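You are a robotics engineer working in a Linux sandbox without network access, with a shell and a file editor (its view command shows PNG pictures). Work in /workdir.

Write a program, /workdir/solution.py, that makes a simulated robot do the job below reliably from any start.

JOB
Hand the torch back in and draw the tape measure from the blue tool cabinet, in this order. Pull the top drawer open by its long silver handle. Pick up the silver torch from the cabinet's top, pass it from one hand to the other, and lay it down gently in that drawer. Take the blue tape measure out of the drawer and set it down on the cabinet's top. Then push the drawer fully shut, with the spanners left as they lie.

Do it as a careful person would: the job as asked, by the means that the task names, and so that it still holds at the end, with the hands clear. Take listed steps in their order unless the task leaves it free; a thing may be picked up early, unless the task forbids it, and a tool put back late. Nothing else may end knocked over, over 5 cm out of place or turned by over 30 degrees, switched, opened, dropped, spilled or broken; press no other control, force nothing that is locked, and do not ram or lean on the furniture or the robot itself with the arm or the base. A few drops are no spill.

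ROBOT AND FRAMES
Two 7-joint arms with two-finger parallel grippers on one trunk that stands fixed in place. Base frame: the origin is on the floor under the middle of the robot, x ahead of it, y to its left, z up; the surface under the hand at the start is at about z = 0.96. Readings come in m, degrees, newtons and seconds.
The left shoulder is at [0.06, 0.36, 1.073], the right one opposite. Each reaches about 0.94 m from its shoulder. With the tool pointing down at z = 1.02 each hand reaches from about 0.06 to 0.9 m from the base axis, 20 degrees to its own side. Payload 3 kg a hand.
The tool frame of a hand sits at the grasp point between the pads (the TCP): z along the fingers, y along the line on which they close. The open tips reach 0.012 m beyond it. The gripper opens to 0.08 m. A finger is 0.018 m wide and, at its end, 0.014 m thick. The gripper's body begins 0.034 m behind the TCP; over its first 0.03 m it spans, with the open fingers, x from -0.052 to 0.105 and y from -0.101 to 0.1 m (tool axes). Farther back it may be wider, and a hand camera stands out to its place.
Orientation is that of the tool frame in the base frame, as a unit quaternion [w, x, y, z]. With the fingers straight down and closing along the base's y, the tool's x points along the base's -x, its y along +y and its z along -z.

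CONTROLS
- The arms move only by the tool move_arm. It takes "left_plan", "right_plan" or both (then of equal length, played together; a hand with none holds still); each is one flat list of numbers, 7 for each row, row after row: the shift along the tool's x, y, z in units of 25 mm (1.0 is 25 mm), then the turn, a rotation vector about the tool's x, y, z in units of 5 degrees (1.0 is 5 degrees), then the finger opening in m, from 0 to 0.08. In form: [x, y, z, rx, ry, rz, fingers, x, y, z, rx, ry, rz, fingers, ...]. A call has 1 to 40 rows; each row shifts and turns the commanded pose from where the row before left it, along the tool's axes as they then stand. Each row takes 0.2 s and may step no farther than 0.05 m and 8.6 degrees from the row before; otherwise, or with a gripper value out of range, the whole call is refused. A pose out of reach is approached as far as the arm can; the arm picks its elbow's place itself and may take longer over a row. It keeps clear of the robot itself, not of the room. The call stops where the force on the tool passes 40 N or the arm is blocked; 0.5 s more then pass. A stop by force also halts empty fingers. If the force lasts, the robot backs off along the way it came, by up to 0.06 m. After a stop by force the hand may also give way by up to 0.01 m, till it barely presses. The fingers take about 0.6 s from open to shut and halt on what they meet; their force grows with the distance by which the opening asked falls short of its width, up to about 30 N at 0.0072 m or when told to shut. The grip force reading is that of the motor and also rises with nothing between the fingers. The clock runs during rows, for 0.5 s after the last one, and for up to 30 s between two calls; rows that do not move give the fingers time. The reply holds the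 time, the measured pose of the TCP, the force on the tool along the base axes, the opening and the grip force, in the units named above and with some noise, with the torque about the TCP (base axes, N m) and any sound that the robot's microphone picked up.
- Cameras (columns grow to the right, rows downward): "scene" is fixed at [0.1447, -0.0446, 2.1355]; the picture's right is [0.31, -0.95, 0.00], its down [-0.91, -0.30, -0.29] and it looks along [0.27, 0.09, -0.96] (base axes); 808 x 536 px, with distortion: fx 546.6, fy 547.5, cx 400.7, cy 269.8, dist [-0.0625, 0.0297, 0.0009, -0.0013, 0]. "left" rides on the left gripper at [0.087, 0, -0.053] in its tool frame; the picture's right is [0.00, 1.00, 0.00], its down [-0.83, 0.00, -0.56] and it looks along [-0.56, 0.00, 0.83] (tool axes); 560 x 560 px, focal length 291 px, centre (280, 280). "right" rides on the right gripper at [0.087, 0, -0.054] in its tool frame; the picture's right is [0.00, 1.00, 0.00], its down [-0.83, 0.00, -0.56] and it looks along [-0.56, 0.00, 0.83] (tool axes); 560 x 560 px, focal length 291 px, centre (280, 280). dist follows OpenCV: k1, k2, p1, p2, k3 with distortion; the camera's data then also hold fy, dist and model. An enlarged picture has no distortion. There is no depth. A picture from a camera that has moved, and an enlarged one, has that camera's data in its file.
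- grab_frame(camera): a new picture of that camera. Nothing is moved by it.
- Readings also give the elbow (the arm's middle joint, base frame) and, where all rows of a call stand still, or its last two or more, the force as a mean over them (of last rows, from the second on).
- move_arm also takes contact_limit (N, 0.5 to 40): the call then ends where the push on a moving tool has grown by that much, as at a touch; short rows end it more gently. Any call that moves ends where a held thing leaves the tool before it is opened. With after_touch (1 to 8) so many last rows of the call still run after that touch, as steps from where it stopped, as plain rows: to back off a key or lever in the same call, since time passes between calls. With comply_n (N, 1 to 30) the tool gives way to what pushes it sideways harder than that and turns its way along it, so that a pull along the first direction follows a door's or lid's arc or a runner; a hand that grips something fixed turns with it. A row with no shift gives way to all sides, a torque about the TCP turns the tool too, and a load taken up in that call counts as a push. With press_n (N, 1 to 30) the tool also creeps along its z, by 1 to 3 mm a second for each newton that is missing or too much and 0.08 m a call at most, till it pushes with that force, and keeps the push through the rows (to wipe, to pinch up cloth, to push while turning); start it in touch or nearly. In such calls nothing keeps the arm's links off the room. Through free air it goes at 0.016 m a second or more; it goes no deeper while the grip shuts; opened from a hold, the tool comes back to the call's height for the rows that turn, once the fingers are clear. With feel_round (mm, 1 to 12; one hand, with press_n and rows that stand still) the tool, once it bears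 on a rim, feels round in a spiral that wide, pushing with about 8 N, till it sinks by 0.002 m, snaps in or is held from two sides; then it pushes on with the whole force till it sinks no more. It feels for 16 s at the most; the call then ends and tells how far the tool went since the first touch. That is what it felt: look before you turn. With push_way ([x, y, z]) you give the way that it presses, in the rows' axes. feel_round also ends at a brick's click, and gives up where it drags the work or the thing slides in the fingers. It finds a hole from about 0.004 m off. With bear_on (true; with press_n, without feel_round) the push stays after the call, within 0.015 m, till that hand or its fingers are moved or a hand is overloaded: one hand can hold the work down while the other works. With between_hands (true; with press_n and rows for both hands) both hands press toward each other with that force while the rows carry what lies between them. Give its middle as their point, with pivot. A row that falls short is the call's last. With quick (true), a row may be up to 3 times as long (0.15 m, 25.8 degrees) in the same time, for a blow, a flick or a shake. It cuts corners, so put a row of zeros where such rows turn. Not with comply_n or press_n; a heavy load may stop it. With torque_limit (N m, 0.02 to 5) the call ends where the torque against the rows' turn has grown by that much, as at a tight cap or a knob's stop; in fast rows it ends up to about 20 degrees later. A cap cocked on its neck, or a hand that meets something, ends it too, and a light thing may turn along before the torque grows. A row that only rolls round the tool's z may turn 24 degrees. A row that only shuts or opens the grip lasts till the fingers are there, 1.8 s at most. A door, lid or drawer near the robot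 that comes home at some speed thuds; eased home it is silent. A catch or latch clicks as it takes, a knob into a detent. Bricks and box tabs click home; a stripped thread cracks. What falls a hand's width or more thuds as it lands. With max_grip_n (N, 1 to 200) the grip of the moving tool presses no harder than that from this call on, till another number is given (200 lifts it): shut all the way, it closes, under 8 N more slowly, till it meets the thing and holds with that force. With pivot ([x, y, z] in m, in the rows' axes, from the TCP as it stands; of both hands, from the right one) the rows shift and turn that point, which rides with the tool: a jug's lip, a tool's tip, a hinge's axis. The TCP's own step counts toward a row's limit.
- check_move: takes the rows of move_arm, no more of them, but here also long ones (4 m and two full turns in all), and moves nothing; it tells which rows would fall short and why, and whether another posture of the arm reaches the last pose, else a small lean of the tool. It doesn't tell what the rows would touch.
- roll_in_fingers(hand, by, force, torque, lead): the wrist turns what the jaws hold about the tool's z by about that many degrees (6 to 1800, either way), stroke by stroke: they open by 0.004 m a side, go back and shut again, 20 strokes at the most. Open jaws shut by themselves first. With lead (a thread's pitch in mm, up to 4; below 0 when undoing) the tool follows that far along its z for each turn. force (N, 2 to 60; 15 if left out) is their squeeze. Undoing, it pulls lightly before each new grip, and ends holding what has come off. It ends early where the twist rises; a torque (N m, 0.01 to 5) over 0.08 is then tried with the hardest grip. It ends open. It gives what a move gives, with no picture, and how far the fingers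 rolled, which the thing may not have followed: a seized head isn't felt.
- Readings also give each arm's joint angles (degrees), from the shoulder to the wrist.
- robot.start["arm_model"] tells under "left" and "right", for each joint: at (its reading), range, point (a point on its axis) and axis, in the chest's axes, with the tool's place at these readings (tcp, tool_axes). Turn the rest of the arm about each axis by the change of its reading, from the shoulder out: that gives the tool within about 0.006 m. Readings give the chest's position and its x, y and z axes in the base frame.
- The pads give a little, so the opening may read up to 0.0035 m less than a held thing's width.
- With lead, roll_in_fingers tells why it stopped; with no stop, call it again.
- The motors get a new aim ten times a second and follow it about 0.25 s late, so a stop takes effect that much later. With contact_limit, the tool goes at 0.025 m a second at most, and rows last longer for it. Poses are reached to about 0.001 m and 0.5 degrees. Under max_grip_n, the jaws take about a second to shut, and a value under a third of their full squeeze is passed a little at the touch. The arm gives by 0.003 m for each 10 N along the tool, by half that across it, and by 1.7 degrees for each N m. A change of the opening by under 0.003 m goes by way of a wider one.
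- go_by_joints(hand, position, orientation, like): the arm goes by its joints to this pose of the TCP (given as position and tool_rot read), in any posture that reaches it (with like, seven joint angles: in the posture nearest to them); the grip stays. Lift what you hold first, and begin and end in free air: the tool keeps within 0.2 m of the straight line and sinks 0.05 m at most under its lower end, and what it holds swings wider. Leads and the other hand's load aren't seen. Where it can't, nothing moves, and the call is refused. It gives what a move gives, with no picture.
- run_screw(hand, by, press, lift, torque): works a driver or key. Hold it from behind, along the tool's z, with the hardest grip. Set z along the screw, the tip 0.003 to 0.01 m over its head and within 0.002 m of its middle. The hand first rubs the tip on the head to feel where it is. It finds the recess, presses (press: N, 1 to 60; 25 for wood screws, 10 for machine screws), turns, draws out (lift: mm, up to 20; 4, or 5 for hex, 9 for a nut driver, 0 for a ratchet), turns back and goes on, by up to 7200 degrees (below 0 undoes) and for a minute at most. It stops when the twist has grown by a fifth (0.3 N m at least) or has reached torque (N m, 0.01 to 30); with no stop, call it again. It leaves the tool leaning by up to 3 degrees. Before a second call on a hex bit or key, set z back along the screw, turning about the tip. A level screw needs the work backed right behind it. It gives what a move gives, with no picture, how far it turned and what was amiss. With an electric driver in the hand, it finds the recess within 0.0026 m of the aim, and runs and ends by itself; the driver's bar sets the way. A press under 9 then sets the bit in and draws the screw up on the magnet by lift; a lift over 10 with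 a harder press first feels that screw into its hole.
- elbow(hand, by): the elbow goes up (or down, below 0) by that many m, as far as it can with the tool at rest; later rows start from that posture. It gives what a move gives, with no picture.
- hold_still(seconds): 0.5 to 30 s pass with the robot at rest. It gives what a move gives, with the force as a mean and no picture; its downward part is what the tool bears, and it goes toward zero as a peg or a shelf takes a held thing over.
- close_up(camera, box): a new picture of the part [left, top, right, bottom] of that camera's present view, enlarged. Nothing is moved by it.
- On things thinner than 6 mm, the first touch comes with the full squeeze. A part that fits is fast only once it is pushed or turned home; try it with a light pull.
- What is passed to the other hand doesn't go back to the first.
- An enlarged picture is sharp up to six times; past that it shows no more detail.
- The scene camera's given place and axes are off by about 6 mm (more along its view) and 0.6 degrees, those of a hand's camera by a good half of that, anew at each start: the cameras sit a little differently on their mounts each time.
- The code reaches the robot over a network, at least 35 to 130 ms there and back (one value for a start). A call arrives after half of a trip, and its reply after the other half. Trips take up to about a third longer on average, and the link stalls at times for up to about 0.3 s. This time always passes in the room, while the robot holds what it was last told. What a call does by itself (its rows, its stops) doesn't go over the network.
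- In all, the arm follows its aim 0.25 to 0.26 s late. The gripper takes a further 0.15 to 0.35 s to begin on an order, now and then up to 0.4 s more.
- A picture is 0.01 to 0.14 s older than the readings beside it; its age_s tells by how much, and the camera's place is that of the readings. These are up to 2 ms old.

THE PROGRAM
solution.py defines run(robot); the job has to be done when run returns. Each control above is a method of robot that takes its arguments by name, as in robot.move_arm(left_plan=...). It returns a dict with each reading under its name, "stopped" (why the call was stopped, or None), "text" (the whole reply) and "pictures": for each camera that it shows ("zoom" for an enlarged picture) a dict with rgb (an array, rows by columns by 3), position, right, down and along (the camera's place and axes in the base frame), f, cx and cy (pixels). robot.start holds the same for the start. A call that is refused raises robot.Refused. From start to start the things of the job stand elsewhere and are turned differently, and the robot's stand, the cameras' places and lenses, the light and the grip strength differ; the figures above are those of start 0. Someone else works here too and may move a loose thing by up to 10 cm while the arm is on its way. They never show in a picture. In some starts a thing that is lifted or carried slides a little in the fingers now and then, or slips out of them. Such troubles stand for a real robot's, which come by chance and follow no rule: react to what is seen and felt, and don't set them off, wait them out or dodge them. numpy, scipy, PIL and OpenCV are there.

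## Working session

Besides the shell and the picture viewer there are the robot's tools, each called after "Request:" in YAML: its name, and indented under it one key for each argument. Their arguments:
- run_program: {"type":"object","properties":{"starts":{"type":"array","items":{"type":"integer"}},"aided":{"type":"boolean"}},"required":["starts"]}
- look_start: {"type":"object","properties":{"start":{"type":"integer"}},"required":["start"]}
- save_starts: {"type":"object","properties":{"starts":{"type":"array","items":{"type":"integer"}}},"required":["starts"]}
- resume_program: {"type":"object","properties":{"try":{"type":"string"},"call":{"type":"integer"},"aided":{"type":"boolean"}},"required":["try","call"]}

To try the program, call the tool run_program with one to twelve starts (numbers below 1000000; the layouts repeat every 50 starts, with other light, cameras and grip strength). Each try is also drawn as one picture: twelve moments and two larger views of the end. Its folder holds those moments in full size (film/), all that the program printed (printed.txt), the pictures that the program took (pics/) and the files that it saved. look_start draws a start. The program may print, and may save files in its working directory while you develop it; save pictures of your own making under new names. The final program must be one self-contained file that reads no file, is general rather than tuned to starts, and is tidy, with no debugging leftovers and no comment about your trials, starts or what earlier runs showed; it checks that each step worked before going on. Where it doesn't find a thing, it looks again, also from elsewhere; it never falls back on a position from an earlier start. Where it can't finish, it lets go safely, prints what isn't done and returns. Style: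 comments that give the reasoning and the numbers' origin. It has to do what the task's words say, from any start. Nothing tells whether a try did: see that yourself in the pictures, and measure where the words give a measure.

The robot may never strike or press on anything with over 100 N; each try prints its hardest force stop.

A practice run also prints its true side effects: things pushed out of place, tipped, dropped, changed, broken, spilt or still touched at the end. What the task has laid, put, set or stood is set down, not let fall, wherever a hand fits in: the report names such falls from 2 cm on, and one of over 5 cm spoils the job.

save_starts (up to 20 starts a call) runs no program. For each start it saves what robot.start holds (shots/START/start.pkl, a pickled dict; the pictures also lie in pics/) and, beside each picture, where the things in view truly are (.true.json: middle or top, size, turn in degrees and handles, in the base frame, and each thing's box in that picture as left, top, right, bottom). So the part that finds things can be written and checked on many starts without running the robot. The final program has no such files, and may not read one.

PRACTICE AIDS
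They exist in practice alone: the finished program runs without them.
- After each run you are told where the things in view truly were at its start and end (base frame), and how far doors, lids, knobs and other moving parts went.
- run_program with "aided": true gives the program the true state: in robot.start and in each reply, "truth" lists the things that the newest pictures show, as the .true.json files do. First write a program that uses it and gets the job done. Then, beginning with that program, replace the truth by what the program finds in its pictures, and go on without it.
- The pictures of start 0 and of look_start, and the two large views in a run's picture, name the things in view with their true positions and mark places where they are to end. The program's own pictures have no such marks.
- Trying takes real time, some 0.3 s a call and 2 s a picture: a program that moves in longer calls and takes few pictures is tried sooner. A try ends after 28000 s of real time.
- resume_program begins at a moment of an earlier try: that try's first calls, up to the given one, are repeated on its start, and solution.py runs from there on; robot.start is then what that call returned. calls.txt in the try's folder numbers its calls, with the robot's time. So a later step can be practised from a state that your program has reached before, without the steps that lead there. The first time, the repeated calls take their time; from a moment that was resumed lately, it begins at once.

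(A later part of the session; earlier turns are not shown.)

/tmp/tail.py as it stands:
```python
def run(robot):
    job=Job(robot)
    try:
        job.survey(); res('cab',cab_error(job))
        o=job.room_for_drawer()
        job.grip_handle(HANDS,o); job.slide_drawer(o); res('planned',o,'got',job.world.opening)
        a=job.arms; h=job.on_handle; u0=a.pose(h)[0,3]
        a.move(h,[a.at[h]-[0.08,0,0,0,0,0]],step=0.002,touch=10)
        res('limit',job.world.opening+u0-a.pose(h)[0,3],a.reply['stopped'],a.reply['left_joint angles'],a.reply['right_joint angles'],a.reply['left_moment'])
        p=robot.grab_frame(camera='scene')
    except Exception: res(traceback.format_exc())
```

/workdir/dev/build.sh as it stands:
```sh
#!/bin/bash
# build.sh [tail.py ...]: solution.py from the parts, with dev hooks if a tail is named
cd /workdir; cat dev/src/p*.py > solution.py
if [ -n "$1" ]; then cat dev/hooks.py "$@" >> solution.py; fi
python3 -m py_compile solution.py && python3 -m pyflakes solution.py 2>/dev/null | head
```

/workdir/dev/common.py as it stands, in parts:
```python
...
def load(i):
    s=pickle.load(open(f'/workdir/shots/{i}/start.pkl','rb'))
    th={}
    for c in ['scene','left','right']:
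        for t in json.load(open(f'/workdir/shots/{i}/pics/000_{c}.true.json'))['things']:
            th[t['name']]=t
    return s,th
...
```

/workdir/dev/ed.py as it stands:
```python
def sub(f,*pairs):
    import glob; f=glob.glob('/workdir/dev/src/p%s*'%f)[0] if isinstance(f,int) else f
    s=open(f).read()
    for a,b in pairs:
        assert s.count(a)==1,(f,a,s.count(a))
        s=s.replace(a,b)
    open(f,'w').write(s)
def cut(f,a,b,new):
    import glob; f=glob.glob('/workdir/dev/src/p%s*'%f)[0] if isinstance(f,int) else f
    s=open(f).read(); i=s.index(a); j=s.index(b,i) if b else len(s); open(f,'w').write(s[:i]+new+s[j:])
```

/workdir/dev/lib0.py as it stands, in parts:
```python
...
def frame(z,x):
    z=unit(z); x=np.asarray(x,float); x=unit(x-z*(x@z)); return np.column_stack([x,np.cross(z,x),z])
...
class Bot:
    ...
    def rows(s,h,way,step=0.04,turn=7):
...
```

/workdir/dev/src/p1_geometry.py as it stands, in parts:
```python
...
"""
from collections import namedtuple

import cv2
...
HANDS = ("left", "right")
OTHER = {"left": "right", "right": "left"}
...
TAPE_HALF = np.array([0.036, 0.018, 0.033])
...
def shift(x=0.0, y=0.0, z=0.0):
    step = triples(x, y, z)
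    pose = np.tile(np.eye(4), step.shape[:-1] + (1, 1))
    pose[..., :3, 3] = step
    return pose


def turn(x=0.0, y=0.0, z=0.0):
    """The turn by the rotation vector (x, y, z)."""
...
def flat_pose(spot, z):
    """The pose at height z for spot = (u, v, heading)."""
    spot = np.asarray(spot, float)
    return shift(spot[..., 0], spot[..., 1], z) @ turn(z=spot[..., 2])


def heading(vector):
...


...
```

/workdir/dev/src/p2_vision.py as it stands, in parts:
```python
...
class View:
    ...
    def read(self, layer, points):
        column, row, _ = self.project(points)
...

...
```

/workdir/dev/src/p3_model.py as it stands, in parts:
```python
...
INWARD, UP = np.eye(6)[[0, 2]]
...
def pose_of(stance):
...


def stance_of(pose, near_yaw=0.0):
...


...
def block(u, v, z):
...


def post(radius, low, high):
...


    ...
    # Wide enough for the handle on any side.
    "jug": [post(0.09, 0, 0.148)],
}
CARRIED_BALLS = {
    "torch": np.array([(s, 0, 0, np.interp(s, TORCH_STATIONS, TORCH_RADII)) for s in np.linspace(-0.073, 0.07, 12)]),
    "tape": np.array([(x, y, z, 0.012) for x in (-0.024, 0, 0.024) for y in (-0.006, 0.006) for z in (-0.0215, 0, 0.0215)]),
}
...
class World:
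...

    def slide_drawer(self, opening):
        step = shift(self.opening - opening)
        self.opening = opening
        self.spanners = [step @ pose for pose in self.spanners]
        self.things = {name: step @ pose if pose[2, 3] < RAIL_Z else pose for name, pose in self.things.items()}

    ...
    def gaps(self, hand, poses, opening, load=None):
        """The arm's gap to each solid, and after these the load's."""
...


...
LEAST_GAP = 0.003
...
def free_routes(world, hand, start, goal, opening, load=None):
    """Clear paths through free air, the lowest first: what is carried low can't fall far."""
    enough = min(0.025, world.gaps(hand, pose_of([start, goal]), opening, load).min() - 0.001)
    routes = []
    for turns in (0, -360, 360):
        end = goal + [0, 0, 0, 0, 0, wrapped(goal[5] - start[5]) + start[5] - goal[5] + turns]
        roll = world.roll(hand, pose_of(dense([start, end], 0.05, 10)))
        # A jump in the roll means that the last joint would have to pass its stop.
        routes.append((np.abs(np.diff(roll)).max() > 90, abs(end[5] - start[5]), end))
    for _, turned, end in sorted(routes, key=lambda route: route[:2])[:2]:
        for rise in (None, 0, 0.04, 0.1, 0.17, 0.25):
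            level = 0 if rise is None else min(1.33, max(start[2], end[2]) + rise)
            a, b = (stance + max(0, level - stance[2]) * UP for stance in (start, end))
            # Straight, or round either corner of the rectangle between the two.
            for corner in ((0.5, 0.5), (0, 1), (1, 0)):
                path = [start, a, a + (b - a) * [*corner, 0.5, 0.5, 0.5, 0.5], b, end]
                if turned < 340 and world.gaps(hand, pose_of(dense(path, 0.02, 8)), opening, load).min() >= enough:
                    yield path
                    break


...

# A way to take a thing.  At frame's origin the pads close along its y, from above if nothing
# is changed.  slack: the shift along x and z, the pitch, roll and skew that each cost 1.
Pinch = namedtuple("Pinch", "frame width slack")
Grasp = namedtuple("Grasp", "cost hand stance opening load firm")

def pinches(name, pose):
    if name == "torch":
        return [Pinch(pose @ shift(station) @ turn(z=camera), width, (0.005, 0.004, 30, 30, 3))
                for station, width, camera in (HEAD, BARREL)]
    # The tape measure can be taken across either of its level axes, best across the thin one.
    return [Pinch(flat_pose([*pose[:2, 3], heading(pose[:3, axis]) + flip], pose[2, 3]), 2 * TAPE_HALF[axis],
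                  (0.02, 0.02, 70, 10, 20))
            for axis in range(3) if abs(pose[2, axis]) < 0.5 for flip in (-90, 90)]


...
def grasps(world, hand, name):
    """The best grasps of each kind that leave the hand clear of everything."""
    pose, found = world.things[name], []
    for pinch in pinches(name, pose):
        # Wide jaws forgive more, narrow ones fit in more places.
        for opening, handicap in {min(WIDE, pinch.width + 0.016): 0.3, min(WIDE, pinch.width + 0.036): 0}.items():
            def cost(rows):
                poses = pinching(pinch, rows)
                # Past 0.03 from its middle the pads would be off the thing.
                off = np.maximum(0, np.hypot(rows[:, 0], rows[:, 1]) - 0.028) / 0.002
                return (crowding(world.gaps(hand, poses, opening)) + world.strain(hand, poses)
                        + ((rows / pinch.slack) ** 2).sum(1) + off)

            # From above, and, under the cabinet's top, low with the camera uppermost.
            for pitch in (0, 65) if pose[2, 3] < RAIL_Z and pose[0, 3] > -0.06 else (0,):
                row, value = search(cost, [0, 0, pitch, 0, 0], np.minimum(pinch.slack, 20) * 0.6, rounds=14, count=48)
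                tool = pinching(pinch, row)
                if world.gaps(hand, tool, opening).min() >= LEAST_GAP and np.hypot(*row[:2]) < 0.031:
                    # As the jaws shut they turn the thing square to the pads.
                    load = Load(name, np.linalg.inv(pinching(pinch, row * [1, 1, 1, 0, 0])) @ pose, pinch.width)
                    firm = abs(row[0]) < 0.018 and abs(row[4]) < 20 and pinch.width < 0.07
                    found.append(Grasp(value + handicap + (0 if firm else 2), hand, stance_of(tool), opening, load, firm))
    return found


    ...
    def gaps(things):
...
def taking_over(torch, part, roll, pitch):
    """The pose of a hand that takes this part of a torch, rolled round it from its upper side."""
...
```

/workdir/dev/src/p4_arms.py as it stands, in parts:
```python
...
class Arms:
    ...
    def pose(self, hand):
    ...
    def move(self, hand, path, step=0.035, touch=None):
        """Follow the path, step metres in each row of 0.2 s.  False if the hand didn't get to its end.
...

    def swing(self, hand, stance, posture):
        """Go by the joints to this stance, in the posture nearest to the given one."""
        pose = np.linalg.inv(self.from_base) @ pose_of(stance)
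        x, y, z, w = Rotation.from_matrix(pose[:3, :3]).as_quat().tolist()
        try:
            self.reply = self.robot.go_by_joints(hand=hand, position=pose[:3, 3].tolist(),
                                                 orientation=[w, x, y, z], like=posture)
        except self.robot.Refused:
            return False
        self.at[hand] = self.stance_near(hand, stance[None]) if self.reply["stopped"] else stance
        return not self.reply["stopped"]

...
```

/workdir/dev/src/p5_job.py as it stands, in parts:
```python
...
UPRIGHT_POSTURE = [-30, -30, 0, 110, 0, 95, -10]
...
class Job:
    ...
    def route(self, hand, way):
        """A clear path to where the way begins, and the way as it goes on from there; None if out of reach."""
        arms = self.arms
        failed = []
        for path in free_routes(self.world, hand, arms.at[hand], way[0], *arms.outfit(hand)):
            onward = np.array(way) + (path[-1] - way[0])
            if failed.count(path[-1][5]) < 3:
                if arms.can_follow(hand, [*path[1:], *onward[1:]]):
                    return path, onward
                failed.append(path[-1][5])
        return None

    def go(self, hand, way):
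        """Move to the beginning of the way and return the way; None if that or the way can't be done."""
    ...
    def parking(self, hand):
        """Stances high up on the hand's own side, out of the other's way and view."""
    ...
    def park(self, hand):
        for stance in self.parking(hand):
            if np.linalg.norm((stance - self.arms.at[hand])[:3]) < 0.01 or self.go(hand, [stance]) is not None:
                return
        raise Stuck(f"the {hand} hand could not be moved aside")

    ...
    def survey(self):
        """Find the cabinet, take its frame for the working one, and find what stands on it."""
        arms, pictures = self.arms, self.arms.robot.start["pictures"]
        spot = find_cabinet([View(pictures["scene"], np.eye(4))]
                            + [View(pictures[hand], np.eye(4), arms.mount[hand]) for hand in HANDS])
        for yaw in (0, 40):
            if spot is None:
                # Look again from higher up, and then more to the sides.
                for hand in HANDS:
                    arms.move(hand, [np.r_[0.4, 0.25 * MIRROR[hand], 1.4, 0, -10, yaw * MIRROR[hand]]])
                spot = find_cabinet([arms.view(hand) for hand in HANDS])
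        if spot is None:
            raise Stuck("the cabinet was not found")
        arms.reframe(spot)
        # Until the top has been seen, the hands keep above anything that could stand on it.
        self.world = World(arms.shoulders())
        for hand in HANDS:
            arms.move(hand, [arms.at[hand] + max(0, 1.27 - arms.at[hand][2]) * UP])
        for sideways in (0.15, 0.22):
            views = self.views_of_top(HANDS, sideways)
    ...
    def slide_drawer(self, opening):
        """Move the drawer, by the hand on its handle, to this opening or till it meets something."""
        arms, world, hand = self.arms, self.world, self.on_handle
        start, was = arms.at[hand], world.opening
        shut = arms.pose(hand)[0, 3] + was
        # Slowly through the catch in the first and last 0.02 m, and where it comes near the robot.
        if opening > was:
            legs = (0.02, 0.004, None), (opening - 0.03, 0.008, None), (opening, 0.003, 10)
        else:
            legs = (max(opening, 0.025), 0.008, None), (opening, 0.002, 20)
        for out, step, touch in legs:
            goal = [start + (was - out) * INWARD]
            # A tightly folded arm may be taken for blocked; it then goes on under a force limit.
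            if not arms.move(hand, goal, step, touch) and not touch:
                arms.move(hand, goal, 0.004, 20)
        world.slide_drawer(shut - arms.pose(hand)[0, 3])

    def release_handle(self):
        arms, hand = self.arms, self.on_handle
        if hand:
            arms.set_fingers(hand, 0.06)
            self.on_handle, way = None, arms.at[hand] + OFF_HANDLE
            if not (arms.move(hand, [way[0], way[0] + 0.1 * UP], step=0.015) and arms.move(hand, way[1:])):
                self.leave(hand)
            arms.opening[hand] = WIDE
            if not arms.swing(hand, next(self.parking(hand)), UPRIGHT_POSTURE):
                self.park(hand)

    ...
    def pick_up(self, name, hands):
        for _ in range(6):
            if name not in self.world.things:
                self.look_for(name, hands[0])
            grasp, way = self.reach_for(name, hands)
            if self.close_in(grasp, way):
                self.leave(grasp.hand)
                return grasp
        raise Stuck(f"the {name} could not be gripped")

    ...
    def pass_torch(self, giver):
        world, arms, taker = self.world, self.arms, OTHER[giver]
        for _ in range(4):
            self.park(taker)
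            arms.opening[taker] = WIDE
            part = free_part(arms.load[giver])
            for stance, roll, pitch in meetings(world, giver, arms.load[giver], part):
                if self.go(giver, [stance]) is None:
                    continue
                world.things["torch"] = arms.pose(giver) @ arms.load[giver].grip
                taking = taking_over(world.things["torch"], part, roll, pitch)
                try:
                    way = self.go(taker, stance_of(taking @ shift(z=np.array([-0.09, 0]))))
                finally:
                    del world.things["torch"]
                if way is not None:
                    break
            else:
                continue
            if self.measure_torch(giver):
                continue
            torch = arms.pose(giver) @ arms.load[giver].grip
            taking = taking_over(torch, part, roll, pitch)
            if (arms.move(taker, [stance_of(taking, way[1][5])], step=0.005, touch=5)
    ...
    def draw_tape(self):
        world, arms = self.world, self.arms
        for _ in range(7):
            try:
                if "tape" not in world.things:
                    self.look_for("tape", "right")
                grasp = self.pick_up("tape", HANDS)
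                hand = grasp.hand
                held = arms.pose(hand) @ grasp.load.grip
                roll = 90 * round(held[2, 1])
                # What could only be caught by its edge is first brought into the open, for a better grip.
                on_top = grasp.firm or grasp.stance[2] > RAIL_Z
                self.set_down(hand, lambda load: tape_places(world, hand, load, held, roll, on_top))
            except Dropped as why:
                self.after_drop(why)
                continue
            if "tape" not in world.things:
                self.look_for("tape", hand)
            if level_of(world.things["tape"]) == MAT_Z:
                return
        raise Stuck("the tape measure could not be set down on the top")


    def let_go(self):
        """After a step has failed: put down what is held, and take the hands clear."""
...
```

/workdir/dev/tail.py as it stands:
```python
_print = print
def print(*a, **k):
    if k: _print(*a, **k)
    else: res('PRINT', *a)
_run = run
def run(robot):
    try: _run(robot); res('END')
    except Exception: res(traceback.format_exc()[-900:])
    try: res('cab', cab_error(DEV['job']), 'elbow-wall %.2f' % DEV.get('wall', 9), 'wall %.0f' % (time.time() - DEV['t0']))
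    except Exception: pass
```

```bash
cd /workdir && cat > /tmp/e.py <<'EOF'
exec(open('dev/ed.py').read())
sub(1,("from collections import namedtuple\n","import copy\nfrom collections import namedtuple\n"))
sub(3,('''    "jug": [post(0.09, 0, 0.148)],
''','''    "jug": [post(0.09, 0, 0.148)],
    # Fingers, body, camera and wrist, in the tool's frame.
    "hand": [block((-0.012, 0.012), (-0.066, 0.066), (-0.034, 0.012)), block((-0.025, 0.025), (-0.103, 0.103), (-0.11, -0.034)),
             block((-0.053, 0.114), (-0.021, 0.021), (-0.11, -0.04)), post(0.075, -0.27, -0.11)],
'''),
('''    def slide_drawer(self, opening):
        step''','''    def with_hand(self, pose, load):
        """A copy in which a hand at this pose and its load are among the things."""
        world = copy.copy(self)
        world.things = {**self.things, "hand": pose, **({load.name: pose @ load.grip} if load else {})}
        return world

    def slide_drawer(self, opening):
        step'''),
('''    enough = min(0.025, world.gaps(hand, pose_of([start, goal]), opening, load).min() - 0.001)
''','''    at_start, at_goal = world.gaps(hand, pose_of([start, goal]), opening, load).min(1)
    enough = min(0.025, at_start - 0.001, max(at_goal - 0.001, LEAST_GAP))
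'''),
('''# A way to take a thing.  At frame's origin the pads close along its y, from above if nothing
# is changed.  slack: the shift along x and z, the pitch, roll and skew that each cost 1.
Pinch = namedtuple("Pinch", "frame width slack")''','''# A way to take a thing.  At frame's origin the pads close along its y, from above if nothing
# is changed.  face: how far along x and z they may be shifted before they are off the thing.
# slack: the shift along x and z, the pitch, roll and skew that each cost 1.
Pinch = namedtuple("Pinch", "frame width face slack")'''),
("@ turn(z=camera), width, (0.005, 0.004, 30, 30, 3))","@ turn(z=camera), width, (0.015, 0.01), (0.005, 0.004, 30, 30, 3))"),
('''    # The tape measure can be taken across either of its level axes, best across the thin one.
    return [Pinch(flat_pose([*pose[:2, 3], heading(pose[:3, axis]) + flip], pose[2, 3]), 2 * TAPE_HALF[axis],
                  (0.02, 0.02, 70, 10, 20))
''','''    # The tape measure can be taken across either of its level axes, best by its two broad faces.
    return [Pinch(flat_pose([*pose[:2, 3], heading(pose[:3, axis]) + flip], pose[2, 3]), 2 * TAPE_HALF[axis],
                  (0.031, 0.031) if axis == 1 else (0.017, 0.017), (0.02, 0.02, 70, 10, 20))
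'''),
('''                # Past 0.03 from its middle the pads would be off the thing.
                off = np.maximum(0, np.hypot(rows[:, 0], rows[:, 1]) - 0.028) / 0.002
''','''                off = 15 * np.maximum(0, np.linalg.norm(rows[:, :2] / pinch.face, axis=1) - 0.9)
'''),
("np.hypot(*row[:2]) < 0.031:","np.hypot(*row[:2] / pinch.face) < 1:"),
)
sub(5,('''        arms = self.arms
        failed = []
        for path in free_routes(self.world, hand,''','''        arms, failed = self.arms, []
        world = self.world.with_hand(arms.pose(OTHER[hand]), arms.load[OTHER[hand]])
        for path in free_routes(world, hand,'''),
('''                world.things["torch"] = arms.pose(giver) @ arms.load[giver].grip
                taking = taking_over(world.things["torch"], part, roll, pitch)
                try:
                    way = self.go(taker, stance_of(taking @ shift(z=np.array([-0.09, 0]))))
                finally:
                    del world.things["torch"]
''','''                taking = taking_over(arms.pose(giver) @ arms.load[giver].grip, part, roll, pitch)
                way = self.go(taker, stance_of(taking @ shift(z=np.array([-0.09, 0]))))
'''),
('''        for stance in self.parking(hand):
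            if np.linalg.norm((stance - self.arms.at[hand])[:3]) < 0.01 or self.go(hand, [stance]) is not None:
                return
''','''        arms = self.arms
        for stance in self.parking(hand):
            if np.linalg.norm((stance - arms.at[hand])[:3]) < 0.01 or self.go(hand, [stance]) is not None:
                # An upper arm that has passed the vertical leaves two shoulder joints half a turn off, near their stops.
                if abs(arms.reply[hand + "_joint angles"][2]) > 90 and not arms.load[hand]:
                    arms.swing(hand, arms.at[hand], UPRIGHT_POSTURE)
                return
'''),
('''        for hand in HANDS:
            for each in HANDS:
                self.park(each)
''','''        # The elbow swings back and outward, and on the left the wall is near.
        for hand in ("right", "left"):
            for each in HANDS:
                self.park(each)
'''),
('''            goal = [start + (was - out) * INWARD]
            # A tightly folded arm may be taken for blocked; it then goes on under a force limit.
            if not arms.move(hand, goal, step, touch) and not touch:
                arms.move(hand, goal, 0.004, 20)
''','''            goal = start + (was - out) * INWARD
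            if touch:
                arms.move(hand, [goal], step, touch)
            else:
                arms.move_folded(hand, goal, step)
'''),
('''            if not (arms.move(hand, [way[0], way[0] + 0.1 * UP], step=0.015) and arms.move(hand, way[1:])):
''','''            if not all(arms.move_folded(hand, goal, step)
                       for goal, step in ((way[0], 0.01), (way[0] + 0.1 * UP, 0.015), (way[1], 0.035))):
'''),
('''        for _ in range(6):
            try:
                # Once''','''        for _ in range(10):
            try:
                # Once'''),
('''        for _ in range(7):
            try:''','''        for _ in range(10):
            try:'''),
('''on the top")


    def let_go''','''on the top")

    def let_go'''),
)
cut(5,"def run(robot):",None,'''def run(robot):
    job = Job(robot)
    steps = [("find the cabinet", job.survey), ("open the drawer", job.open_drawer),
             ("pass the torch on and lay it in the drawer", job.hand_in_torch),
             ("set the tape measure on the top", job.draw_tape), ("shut the drawer", job.shut_drawer)]
    for count, (_, step) in enumerate(steps):
        try:
            step()
        except (Stuck, robot.Refused) as why:
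            print(f"Stopped: {why}.  Not done: {'; '.join(name for name, _ in steps[count:])}.")
            try:
                # Till the cabinet has been found the hands stay high and empty.
                if count:
                    job.let_go()
            except (Stuck, robot.Refused) as trouble:
                print(f"The hands could not be taken clear: {trouble}.")
            return
''')
sub(4,('''    def swing(self''','''    def move_folded(self, hand, goal, step):
        """A tightly folded arm may be taken for blocked; it then goes on under a force limit."""
        return self.move(hand, [goal], step) or self.move(hand, [goal], 0.004, touch=20)

    def swing(self'''))
EOF
python3 /tmp/e.py && dev/build.sh dev/tail.py
```

```text
(no output)
```

Request:
run_program:
  starts: [6]
  aided: true

```text
start 6: the program ran to its end; ended at 353 s after 168 calls; force stops 0; side effects: none; picture: runs/025_start6/film.png
truly, at the start (base frame, m): top tool cabinet drawer middle [0.771, -0.04, 0.872], slid to 0.0 (shut 0.0, open 0.375); torch middle [0.824, 0.18, 0.982], turned -143.0 degrees; tool cabinet top top [0.87, -0.04, 0.96], turned -90.0 degrees; oil can middle [0.722, -0.23, 1.053], turned -80.0 degrees
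truly, at the end (base frame, m): top tool cabinet drawer middle [0.771, -0.04, 0.872], slid to -0.0 (shut 0.0, open 0.375); torch middle [0.78, 0.062, 0.871], turned 171.0 degrees; tape measure middle [0.78, 0.018, 0.976], turned -23.0 degrees; tool cabinet top top [0.87, -0.04, 0.96], turned -90.0 degrees
truly, parts that move: top tool cabinet drawer slides from 0 (shut) to 375 (open) mm: 0 at the start, 0 to 370.6 on the way, -0 at the end; second tool cabinet drawer slides from 0 (shut) to 375 (open) mm: 0 at the start, 0 to 0 on the way, 0 at the end; third tool cabinet drawer slides from 0 (shut) to 375 (open) mm: 0 at the start, 0 to 0 on the way, 0 at the end; fourth tool cabinet drawer slides from 0 (shut) to 375 (open) mm: 0 at the start, 0 to 0 on the way, 0 at the end; vice screw bar turns from 0 (shut) to 200 (open) degrees: 0 at the start, 0 to 0 on the way, 0 at the end
```

```bash
cd /workdir && dev/sm 25; dev/lg 6 . 200 | grep '^#[0-9]* t[0-9]* [RL]' | sed -E 's/ w[0-9.]+ F \[[^]]*\]//' | sed -n '9,24p' | cut -c1-110
```

```text
== 025_start6
   open 0.370 tape true depth 0.008 lat -0.056 yaw -12 err [3. -0.] spanners 3
   #48 t113 R elbow [-0.278 -0.529 1.288] [0. -1. -18.] w0.0801 F [0.0, 0.6, 0.7] SHORT
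   #50 t115 R elbow [-0.286 -0.558 1.3] [0. 0. -19.] w0.0801 F [0.1, 0.2, 0.2] SHORT
   #73 << slid False [0.124 0.148 1.024 11.471 5.668] true [0.123 0.15 1.026 9.102 47.]
   #85 inhand [-0. 2.8 -0.] yaw -3.8 tilt 81 M [-0.06, 
   #116 t249 L n5 [0.169 0.016 1.08] [-15. -44. 161.] w0.0001 F [0.6, -0.3, 0.4] STOP5: the held thing left the tool
   #116 inhand [-117.2 -50.9 10.6] yaw -0.3 tilt 90 M [0
   PRINT the tape slipped out of the left hand; looking for it
   #117 >> look_for ['tape', 'right'] wall 184
   END
   cab [-1.57 0.77 0.1] elbow-wall 0.21 wall 242
#15 t30 R go_by [-0.058 -0.068 1.261] [-0. -90. 90.] q [29 -18 2 132 -124 38 41] 
#17 t32 R n6 [-0.059 -0.068 1.065] [-0. -90. 90.] q [30 -1 4 142 -138 59 65] 
#18 t34 R n11 [-0.057 -0.069 0.916] [-0. -90. 90.] q [33 21 3 140 -142 75 78] 
#19 t36 R n1 [-0.027 -0.069 0.915] [-0. -90. 90.] q [32 24 2 135 -144 73 77] T8 
#20 t38 R n3 [-0.027 -0.069 0.916] [-0. -90. 90.] q [32 24 2 135 -144 73 77] 
#21 t40 R n5 [-0.047 -0.069 0.916] [-0. -90. 90.] q [32 22 3 138 -143 75 77] 
#22 t48 R n40 [-0.359 -0.069 0.916] [-0. -90. 90.] q [55 8 30 167 -95 94 84] 
#23 t49 R n1 [-0.367 -0.069 0.916] [-0. -90. 90.] q [56 8 31 167 -93 94 84] 
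#24 t52 R n10 [-0.397 -0.069 0.916] [-0. -90. 90.] q [60 9 35 167 -86 95 84] T10 
#25 t54 R n3 [-0.397 -0.069 0.916] [-0. -90. 90.] q [60 9 35 167 -86 96 84] 
#26 t55 R n3 [-0.428 -0.068 0.916] [-0. -90. 90.] q [63 10 38 166 -80 97 85] 
#27 t58 R n7 [-0.427 -0.067 1.016] [-0. -90. 90.] q [83 -21 22 173 -74 90 62] 
#28 t60 R n8 [-0.428 -0.068 1.262] [-0. -90. 90.] q [103 -56 3 162 -83 104 17] 
#29 t64 R go_by [-0.286 -0.559 1.3] [0. 0. -19.] q [-30 -30 -6 114 -3 96 -17] 
#31 t68 R n12 [-0.267 -0.19 1.244] [-2. -1. -11.] q [-18 -45 27 128 16 93 14] 
#32 t70 R n10 [-0.252 0.112 1.2] [-4. -2. -4.] q [-35 -18 79 101 14 84 45] 
```

Request:
run_program:
  starts: [12,13,15,16,18,20,21,22,24,26]
  aided: true

```text
start 12: the program ran to its end; ended at 259 s after 123 calls; force stops 0; side effects: none; picture: runs/026_start12/film.png
truly, at the start (base frame, m): top tool cabinet drawer middle [0.671, 0.06, 0.872], slid to 0.0 (shut 0.0, open 0.375); torch middle [0.737, 0.165, 0.982], turned 156.0 degrees; tool cabinet top top [0.77, 0.06, 0.96], turned -90.0 degrees; oil can middle [0.72, -0.13, 1.053], turned -80.0 degrees; measuring jug middle [0.9, -0.18, 1.032], turned -60.0 degrees
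truly, at the end (base frame, m): top tool cabinet drawer middle [0.671, 0.06, 0.872], slid to -0.0 (shut 0.0, open 0.375); torch middle [0.763, 0.153, 0.872], turned 5.0 degrees; tape measure middle [0.719, 0.056, 0.993], turned 57.0 degrees; tool cabinet top top [0.77, 0.06, 0.96], turned -90.0 degrees; polisher switch middle [0.565, -0.62, 0.933], turned to 0.0 degrees (shut 0.0, open 90.0)
truly, parts that move: top tool cabinet drawer slides from 0 (shut) to 375 (open) mm: 0 at the start, 0 to 353.1 on the way, -0 at the end; polisher switch turns from 0 (shut) to 90 (open) degrees: 0 at the start, 0 to 0 on the way, 0 at the end

start 13: the program ran to its end; ended at 521 s after 274 calls; force stops 0; side effects: none; picture: runs/026_start13/film.png
truly, at the start (base frame, m): top tool cabinet drawer middle [0.671, 0.01, 0.872], slid to 0.0 (shut 0.0, open 0.375); torch middle [0.691, 0.266, 0.982], turned -36.0 degrees; tool cabinet top top [0.77, 0.01, 0.96], turned -90.0 degrees; oil can middle [0.601, -0.18, 1.053], turned -80.0 degrees
truly, at the end (base frame, m): top tool cabinet drawer middle [0.671, 0.01, 0.872], slid to 0.0 (shut 0.0, open 0.375); tape measure middle [0.727, 0.024, 0.976], turned -172.0 degrees; tool cabinet top top [0.77, 0.01, 0.96], turned -90.0 degrees; polisher switch middle [0.565, -0.67, 0.933], turned to 0.0 degrees (shut 0.0, open 90.0)
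truly, parts that move: top tool cabinet drawer slides from 0 (shut) to 375 (open) mm: 0 at the start, 0 to 368.6 on the way, 0 at the end; polisher switch turns from 0 (shut) to 90 (open) degrees: 0 at the start, 0 to 0 on the way, 0 at the end; second tool cabinet drawer slides from 0 (shut) to 375 (open) mm: 0 at the start, 0 to 0 on the way, 0 at the end; third tool cabinet drawer slides from 0 (shut) to 375 (open) mm: 0 at the start, 0 to 0 on the way, 0 at the end; fourth tool cabinet drawer slides from 0 (shut) to 375 (open) mm: 0 at the start, 0 to 0 on the way, 0 at the end; vice screw bar turns from 0 (shut) to 200 (open) degrees: 0 at the start, 0 to 0 on the way, 0 at the end; vice jaw slides from 0 (shut) to 80 (open) mm: 0 at the start, 0 to 0 on the way, 0 at the end

start 15: the program ran to its end; ended at 304 s after 150 calls; force stops 0; side effects: none; picture: runs/026_start15/film.png
truly, at the start (base frame, m): top tool cabinet drawer middle [0.621, -0.04, 0.872], slid to 0.0 (shut 0.0, open 0.375); torch middle [0.873, 0.17, 0.982], turned 115.0 degrees; tool cabinet top top [0.72, -0.04, 0.96], turned -90.0 degrees; oil can middle [0.67, -0.23, 1.053], turned -80.0 degrees; measuring jug middle [0.85, -0.28, 1.032], turned -60.0 degrees
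truly, at the end (base frame, m): top tool cabinet drawer middle [0.621, -0.04, 0.872], slid to 0.0 (shut 0.0, open 0.375); torch middle [0.632, 0.047, 0.872], turned -175.0 degrees; tape measure middle [0.672, -0.036, 0.993], turned 45.0 degrees; tool cabinet top top [0.72, -0.04, 0.96], turned -90.0 degrees; polisher switch middle [0.515, -0.72, 0.933], turned to 0.0 degrees (shut 0.0, open 90.0)
truly, parts that move: top tool cabinet drawer slides from 0 (shut) to 375 (open) mm: 0 at the start, 0 to 308 on the way, 0 at the end; vice screw bar turns from 0 (shut) to 200 (open) degrees: 0 at the start, 0 to 0 on the way, 0 at the end; vice jaw slides from 0 (shut) to 80 (open) mm: 0 at the start, 0 to 0 on the way, 0 at the end; polisher switch turns from 0 (shut) to 90 (open) degrees: 0 at the start, 0 to 0 on the way, 0 at the end

start 16: the program ran to its end; ended at 444 s after 271 calls; force stops 0; side effects: tape measure is still touched; picture: runs/026_start16/film.png
truly, at the start (base frame, m): top tool cabinet drawer middle [0.621, 0.06, 0.872], slid to 0.0 (shut 0.0, open 0.375); torch middle [0.664, 0.2, 0.982], turned -144.0 degrees; tool cabinet top top [0.72, 0.06, 0.96], turned -90.0 degrees; oil can middle [0.62, -0.076, 1.053], turned -80.0 degrees; measuring jug middle [0.85, -0.18, 1.032], turned -60.0 degrees
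truly, at the end (base frame, m): top tool cabinet drawer middle [0.32, 0.06, 0.872], slid to 0.3011 (shut 0.0, open 0.375); torch middle [0.358, 0.153, 0.873], turned 178.0 degrees; top tool cabinet drawer inside top [0.41, 0.06, 0.852], turned -90.0 degrees; tape measure middle [0.569, 0.164, 1.069], turned -139.0 degrees; tool cabinet top top [0.72, 0.06, 0.96], turned -90.0 degrees; oil can middle [0.62, -0.076, 1.053], turned -80.0 degrees; spanner middle [0.407, 0.227, 0.856], turned -3.0 degrees; spanner middle [0.418, 0.06, 0.856], turned 0.0 degrees; spanner middle [0.41, -0.107, 0.856], turned 0.0 degrees; measuring jug middle [0.85, -0.18, 1.032], turned -60.0 degrees
truly, parts that move: top tool cabinet drawer slides from 0 (shut) to 375 (open) mm: 0 at the start, 0 to 301.1 on the way, 301.1 at the end; polisher switch turns from 0 (shut) to 90 (open) degrees: 0 at the start, 0 to 0 on the way, 0 at the end; vice screw bar turns from 0 (shut) to 200 (open) degrees: 0 at the start, 0 to 0 on the way, 0 at the end

start 18: the program ran to its end; ended at 295 s after 128 calls; force stops 0; side effects: none; picture: runs/026_start18/film.png
truly, at the start (base frame, m): top tool cabinet drawer middle [0.621, 0.01, 0.872], slid to 0.0 (shut 0.0, open 0.375); torch middle [0.712, 0.138, 0.982], turned -24.0 degrees; tool cabinet top top [0.72, 0.01, 0.96], turned -90.0 degrees; oil can middle [0.62, -0.116, 1.053], turned -80.0 degrees; measuring jug middle [0.85, -0.23, 1.032], turned -60.0 degrees
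truly, at the end (base frame, m): top tool cabinet drawer middle [0.621, 0.01, 0.872], slid to 0.0 (shut 0.0, open 0.375); torch middle [0.696, -0.097, 0.869], turned 166.0 degrees; tape measure middle [0.679, 0.019, 0.993], turned 166.0 degrees; tool cabinet top top [0.72, 0.01, 0.96], turned -90.0 degrees; polisher switch middle [0.515, -0.67, 0.933], turned to 0.0 degrees (shut 0.0, open 90.0)
truly, parts that move: top tool cabinet drawer slides from 0 (shut) to 375 (open) mm: 0 at the start, 0 to 324.3 on the way, 0 at the end; vice screw bar turns from 0 (shut) to 200 (open) degrees: 0 at the start, 0 to 0 on the way, 0 at the end; polisher switch turns from 0 (shut) to 90 (open) degrees: 0 at the start, 0 to 0 on the way, 0 at the end

start 20: the program ran to its end; ended at 244 s after 121 calls; force stops 0; side effects: none; picture: runs/026_start20/film.png
truly, at the start (base frame, m): top tool cabinet drawer middle [0.621, -0.04, 0.872], slid to 0.0 (shut 0.0, open 0.375); torch middle [0.603, 0.101, 0.982], turned 46.0 degrees; tool cabinet top top [0.72, -0.04, 0.96], turned -90.0 degrees; oil can middle [0.62, -0.19, 1.053], turned -80.0 degrees; measuring jug middle [0.85, -0.28, 1.032], turned -60.0 degrees
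truly, at the end (base frame, m): top tool cabinet drawer middle [0.621, -0.04, 0.872], slid to -0.0 (shut 0.0, open 0.375); torch middle [0.67, 0.06, 0.872], turned 10.0 degrees; tape measure middle [0.67, -0.025, 0.993], turned -145.0 degrees; tool cabinet top top [0.72, -0.04, 0.96], turned -90.0 degrees; polisher switch middle [0.515, -0.72, 0.933], turned to 0.0 degrees (shut 0.0, open 90.0)
truly, parts that move: top tool cabinet drawer slides from 0 (shut) to 375 (open) mm: 0 at the start, 0 to 305.9 on the way, -0 at the end; vice screw bar turns from 0 (shut) to 200 (open) degrees: 0 at the start, 0 to 0 on the way, 0 at the end; polisher switch turns from 0 (shut) to 90 (open) degrees: 0 at the start, 0 to 0 on the way, 0 at the end

start 21: the program ran to its end; ended at 249 s after 124 calls; force stops 0; side effects: none; picture: runs/026_start21/film.png
truly, at the start (base frame, m): top tool cabinet drawer middle [0.671, 0.06, 0.872], slid to 0.0 (shut 0.0, open 0.375); torch middle [0.65, 0.345, 0.982], turned -14.0 degrees; tool cabinet top top [0.77, 0.06, 0.96], turned -90.0 degrees; oil can middle [0.612, -0.13, 1.053], turned -80.0 degrees
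truly, at the end (base frame, m): top tool cabinet drawer middle [0.671, 0.06, 0.872], slid to -0.0 (shut 0.0, open 0.375); torch middle [0.767, 0.148, 0.872], turned 2.0 degrees; tape measure middle [0.722, 0.062, 0.993], turned -92.0 degrees; tool cabinet top top [0.77, 0.06, 0.96], turned -90.0 degrees; polisher switch middle [0.565, -0.62, 0.933], turned to 0.0 degrees (shut 0.0, open 90.0)
truly, parts that move: top tool cabinet drawer slides from 0 (shut) to 375 (open) mm: 0 at the start, 0 to 357.8 on the way, -0 at the end; vice screw bar turns from 0 (shut) to 200 (open) degrees: 0 at the start, 0 to 0 on the way, 0 at the end; vice jaw slides from 0 (shut) to 80 (open) mm: 0 at the start, 0 to 0 on the way, 0 at the end; polisher switch turns from 0 (shut) to 90 (open) degrees: 0 at the start, 0 to 0 on the way, 0 at the end

start 22: the program ran to its end; ended at 241 s after 123 calls; force stops 0; side effects: none; picture: runs/026_start22/film.png
truly, at the start (base frame, m): top tool cabinet drawer middle [0.621, -0.04, 0.872], slid to 0.0 (shut 0.0, open 0.375); torch middle [0.796, 0.055, 0.982], turned -118.0 degrees; tool cabinet top top [0.72, -0.04, 0.96], turned -90.0 degrees; oil can middle [0.671, -0.23, 1.053], turned -80.0 degrees; measuring jug middle [0.85, -0.28, 1.032], turned -60.0 degrees
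truly, at the end (base frame, m): top tool cabinet drawer middle [0.621, -0.04, 0.872], slid to -0.0 (shut 0.0, open 0.375); torch middle [0.624, 0.057, 0.872], turned 179.0 degrees; tape measure middle [0.669, -0.039, 0.993], turned 26.0 degrees; tool cabinet top top [0.72, -0.04, 0.96], turned -90.0 degrees; polisher switch middle [0.515, -0.72, 0.933], turned to 0.0 degrees (shut 0.0, open 90.0)
truly, parts that move: top tool cabinet drawer slides from 0 (shut) to 375 (open) mm: 0 at the start, 0 to 310.1 on the way, -0 at the end; polisher switch turns from 0 (shut) to 90 (open) degrees: 0 at the start, 0 to 0 on the way, 0 at the end

start 24: the program ran to its end; ended at 291 s after 143 calls; force stops 0; side effects: none; picture: runs/026_start24/film.png
truly, at the start (base frame, m): top tool cabinet drawer middle [0.621, -0.04, 0.872], slid to 0.0 (shut 0.0, open 0.375); torch middle [0.689, 0.064, 0.982], turned 33.0 degrees; tool cabinet top top [0.72, -0.04, 0.96], turned -90.0 degrees; oil can middle [0.62, -0.297, 1.053], turned -80.0 degrees; measuring jug middle [0.85, -0.28, 1.032], turned -60.0 degrees
truly, at the end (base frame, m): top tool cabinet drawer middle [0.621, -0.04, 0.872], slid to -0.0 (shut 0.0, open 0.375); torch middle [0.625, -0.14, 0.872], turned -172.0 degrees; tape measure middle [0.671, -0.043, 0.993], turned 73.0 degrees; tool cabinet top top [0.72, -0.04, 0.96], turned -90.0 degrees; polisher switch middle [0.515, -0.72, 0.933], turned to 0.0 degrees (shut 0.0, open 90.0)
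truly, parts that move: top tool cabinet drawer slides from 0 (shut) to 375 (open) mm: 0 at the start, 0 to 305.6 on the way, -0 at the end; polisher switch turns from 0 (shut) to 90 (open) degrees: 0 at the start, 0 to 0 on the way, 0 at the end; second tool cabinet drawer slides from 0 (shut) to 375 (open) mm: 0 at the start, 0 to 0 on the way, 0 at the end; third tool cabinet drawer slides from 0 (shut) to 375 (open) mm: 0 at the start, 0 to 0 on the way, 0 at the end; fourth tool cabinet drawer slides from 0 (shut) to 375 (open) mm: 0 at the start, 0 to 0 on the way, 0 at the end

start 26: the program ran to its end; ended at 321 s after 170 calls; force stops 0; side effects: none; picture: runs/026_start26/film.png
truly, at the start (base frame, m): top tool cabinet drawer middle [0.621, 0.01, 0.872], slid to 0.0 (shut 0.0, open 0.375); torch middle [0.65, 0.135, 0.982], turned -125.0 degrees; tool cabinet top top [0.72, 0.01, 0.96], turned -90.0 degrees; oil can middle [0.62, -0.145, 1.053], turned -80.0 degrees; measuring jug middle [0.85, -0.23, 1.032], turned -60.0 degrees
truly, at the end (base frame, m): top tool cabinet drawer middle [0.621, 0.01, 0.872], slid to -0.0 (shut 0.0, open 0.375); tape measure middle [0.671, 0.025, 0.993], turned -160.0 degrees; tool cabinet top top [0.72, 0.01, 0.96], turned -90.0 degrees; polisher switch middle [0.515, -0.67, 0.933], turned to 0.0 degrees (shut 0.0, open 90.0)
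truly, parts that move: top tool cabinet drawer slides from 0 (shut) to 375 (open) mm: 0 at the start, 0 to 325 on the way, -0 at the end; polisher switch turns from 0 (shut) to 90 (open) degrees: 0 at the start, 0 to 0 on the way, 0 at the end; polisher mop turns from 0 (shut) to 360 (open) degrees: 0 at the start, 0 to 0 on the way, 0 at the end
```

```bash
cd /workdir && sed -i "s/ or 'SHORT' in l or / or 'SHORT' in l and 'elbow' not in l or /" dev/sm && dev/sm 26 | grep -v 'slid False\|^   END'
```

```text
== 026_start12
   open 0.353 tape true depth -0.285 lat -0.248 yaw 66 err [-1. 2.] spanners 3
   #96 inhand [-5.5 0.7 2.7] yaw 0.8 tilt 2 M [0.01, -0
   cab [1.28 -1.9 0.03] elbow-wall 0.31 wall 186
== 026_start13
   open 0.369 tape true depth -0.061 lat -0.075 yaw -130 err [1. 1.] spanners 3
   #52 t105 L n10 [0.13 0.272 1.046] [-1. -1. -36.] w0.0002 F [0.7, -0.5, -0.2] STOP10: the held thing left the tool
   #52 inhand [9. -8.4 61.5] yaw -2.7 tilt 36 M [0.02, 
   PRINT the torch slipped out of the left hand; looking for it
   #53 >> look_for ['torch', 'left'] wall 88
   #73 t138 L n12 [0.136 0.075 1.035] [-40. -0. -5.] w0.0000 F [0.4, 0.2, -0.6] STOP12: the held thing left the tool
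   #73 inhand [33.7 -13.7 82.7] yaw -19.6 tilt 108 M [0
   PRINT the torch slipped out of the left hand; looking for it
   #74 >> look_for ['torch', 'left'] wall 117
   #102 inhand [5.7 -3.3 2.1] yaw -3.7 tilt 108 M [-0.04
   #122 inhand [-0.4 1.2 -3.3] yaw -1.7 tilt 20 M [-0.03
   #148 t268 L n18 [-0.074 -0.084 1.009] [32. -32. -134.] w0.0000 F [0.2, 0.0, 0.1] STOP15: the held thing left the tool
   #148 inhand [-121.2 -54.8 62.2] yaw -3.0 tilt 90 M [-
   PRINT the tape slipped out of the left hand; looking for it
   #149 >> look_for ['tape', 'right'] wall 221
   #176 t319 R n18 [-0.136 -0.068 0.99] [-0. -0. 45.] w0.0000 F [0.0, 0.5, -0.1] STOP14: the held thing left the tool
   #176 inhand [1. -4.1 114.1] yaw 2.7 tilt 90 M [0.0, -
   PRINT the tape slipped out of the right hand; looking for it
   #177 >> look_for ['tape', 'right'] wall 257
   #199 >> look_for ['tape', 'left'] wall 287
   #246 inhand [6.7 0.3 1.2] yaw -0.8 tilt 90 M [-0.03, 
   #252 t469 L n17 [0.171 0.012 0.987] [8. -48. -171.] w0.0666 F [0.2, 0.1, -2.7] T4 STOP17: touch
   cab [-1.17 0.21 0.04] elbow-wall 0.13 wall 390
== 026_start15
   open 0.308 tape true depth -0.150 lat -0.240 yaw 48 err [3. 2.] spanners 3
   #69 inhand [2.3 -3.4 3.9] yaw 2.9 tilt 89 M [-0.01, 
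   #73 t149 R n7 [-0.145 0.093 0.88] [0. 4. 180.] w0.0282 F [-0.6, 0.4, -2.2] T5 STOP3: touch
   #97 t194 L n12 [-0.089 0.003 1.069] [-0. 0. -122.] w0.0000 F [1.6, 0.3, -0.8] STOP12: the held thing left the tool
   #97 inhand [-48.2 10.1 173.5] yaw 1.4 tilt 1 M [0.03
   PRINT the tape slipped out of the left hand; looking for it
   #98 >> look_for ['tape', 'right'] wall 165
   cab [-0.15 0.26 -0.28] elbow-wall 0.27 wall 243
== 026_start16
   open 0.302 tape true depth -0.028 lat -0.263 yaw -139 err [1. 1.] spanners 3
   #69 t130 R n12 [0.016 0.12 1.054] [13. -12. 74.] w0.0002 F [-0.1, -0.4, 0.0] STOP12: the held thing left the tool
   #69 inhand [9. -21.7 79.1] yaw 29.7 tilt 36 M [0.02,
   PRINT the torch slipped out of the right hand; looking for it
   #70 >> look_for ['torch', 'right'] wall 110
   #120 t199 L n6 [-0.093 -0.162 1.063] [-48. -38. 152.] w0.0803 F [-1.5, 0.3, 0.7] SHORT
   #167 t286 L n18 [-0.115 -0.104 0.956] [0. -0. -144.] w0.0003 F [-0.5, -0.7, -0.5] STOP9: the held thing left the tool
   #167 inhand [-0.9 5. 59.4] yaw 0.6 tilt 1 M [0.01, -0
   PRINT the tape slipped out of the left hand; looking for it
   #168 >> look_for ['tape', 'right'] wall 217
   #194 inhand [1.8 0.1 29.6] yaw -0.2 tilt 0 M [0.02, -
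   #205 t346 R n16 [0.127 0.061 1.033] [-0. -0. 47.] w0.0319 F [0.6, -0.2, -2.3] T4 STOP13: touch
   #206 t347 R n22 [0.126 0.061 1.033] [-0. -0. 47.] w0.0319 F [0.2, 0.6, -2.7] T5 STOP4: touch
   #212 t356 R n17 [0.143 0.072 1.033] [-0. -0. 34.] w0.0319 F [-1.0, -0.2, -2.1] T4 STOP14: touch
   #213 t357 R n22 [0.142 0.072 1.033] [-0. -0. 34.] w0.0319 F [0.7, 0.5, -2.9] T5 STOP4: touch
   #219 t366 R n17 [0.142 0.072 1.033] [0. 0. 34.] w0.0319 F [0.2, 0.0, -2.5] T4 STOP13: touch
   #220 t367 R n22 [0.142 0.073 1.033] [0. 0. 34.] w0.0319 F [-0.1, 0.4, -2.1] T5 STOP4: touch
   #226 t377 R n17 [0.142 0.072 1.037] [0. 0. 34.] w0.0314 F [0.5, 0.5, -2.1] T4 STOP12: touch
   #227 t378 R n24 [0.142 0.072 1.037] [0. 0. 34.] w0.0314 F [-0.7, 0.2, -1.0] T5 STOP3: touch
   #233 t388 R n17 [0.142 0.072 1.037] [0. 0. 34.] w0.0314 F [1.0, 0.5, -1.7] T4 STOP13: touch
   #234 t389 R n24 [0.142 0.072 1.037] [0. 0. 34.] w0.0314 F [-0.3, -0.1, -2.0] T5 STOP4: touch
   PRINT Stopped: the tape could not be set down. Not done: set the tape measure on the top; shut the drawer.
   #240 t398 R n16 [0.089 0.09 1.037] [0. 0. 34.] w0.0314 F [0.0, -1.0, -2.0] T4 STOP12: touch
   #241 t399 R n24 [0.089 0.09 1.037] [0. 0. 34.] w0.0314 F [0.0, -0.6, -2.3] T5 STOP3: touch
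   #247 t409 R n17 [0.087 0.09 1.037] [-0. 0. 56.] w0.0314 F [0.4, -1.1, -2.5] T4 STOP13: touch
   #248 t410 R n24 [0.086 0.09 1.037] [-0. 0. 56.] w0.0314 F [-0.7, 0.6, -1.7] T5 STOP4: touch
   #254 t419 R n17 [0.079 0.094 1.037] [0. -0. 37.] w0.0314 F [-1.0, -0.2, -2.1] T4 STOP13: touch
   #255 t420 R n24 [0.079 0.094 1.037] [0. -0. 37.] w0.0314 F [-0.1, -0.7, -2.5] T5 STOP3: touch
   #261 t429 R n17 [0.071 0.104 1.037] [0. -0. 37.] w0.0314 F [-0.9, 0.1, -2.4] T4 STOP13: touch
   #262 t430 R n24 [0.071 0.104 1.037] [0. -0. 37.] w0.0314 F [0.1, 0.3, -2.2] T5 STOP4: touch
   #268 t439 R n17 [0.081 0.105 1.037] [-0. 0. 40.] w0.0314 F [0.1, -0.3, -0.2] T4 STOP13: touch
   #269 t440 R n24 [0.08 0.105 1.037] [-0. -0. 40.] w0.0314 F [0.4, -0.7, -1.8] T5 STOP3: touch
   PRINT The hands could not be taken clear: the tape could not be set down.
   cab [-0.33 -0.14 -0.15] elbow-wall 0.28 wall 320
== 026_start18
   open 0.324 tape true depth 0.043 lat 0.078 yaw 171 err [-0. -1.] spanners 3
   #80 inhand [1.2 -2.6 11.6] yaw -5.5 tilt 80 M [-0.08
   #85 inhand [-0.6 -3.3 3.] yaw -3.6 tilt 90 M [-0.03,
   cab [-0.21 0.65 -0.14] elbow-wall 0.34 wall 231
== 026_start20
   open 0.306 tape true depth -0.202 lat -0.080 yaw -169 err [-2. -1.] spanners 3
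   #95 inhand [5.4 -0.1 1.6] yaw 0.2 tilt 0 M [0.0, 0.0
   cab [3.98 1.53 -0.06] elbow-wall 0.20 wall 179
== 026_start21
   open 0.358 tape true depth -0.225 lat -0.262 yaw -88 err [-1. -2.] spanners 3
   cab [-0.85 -1.63 0.45] elbow-wall 0.26 wall 178
== 026_start22
   open 0.310 tape true depth -0.041 lat -0.074 yaw 56 err [-1. 2.] spanners 3
   cab [1.14 -1.53 -0.04] elbow-wall 0.30 wall 187
== 026_start24
   open 0.306 tape true depth -0.030 lat 0.075 yaw 82 err [-0. -0.] spanners 3
   cab [1.3 1.45 0.16] elbow-wall 0.25 wall 215
== 026_start26
   open 0.325 tape true depth -0.187 lat -0.228 yaw -180 err [-5. -0.] spanners 3
   #57 << slid True [0.172 0.026 1.06 8.586 1.955] true [0.174 0.029 1.055 10.433 30.]
   #69 inhand [3.2 -0.4 5.1] yaw 1.8 tilt 25 M [0.02, -
   #84 inhand [-3.2 -3. 1.5] yaw 2.0 tilt 71 M [0.08, 0
   #105 t193 L n17 [-0.186 -0.23 1.008] [-0. -0. -179.] w0.0000 F [-0.1, -0.6, -0.2] STOP14: the held thing left the tool
   #105 inhand [-0.9 14.2 110.8] yaw 5.1 tilt 1 M [0.02,
   PRINT the tape slipped out of the left hand; looking for it
   #106 >> look_for ['tape', 'right'] wall 152
   cab [1.63 0.07 0.43] elbow-wall 0.27 wall 236
```

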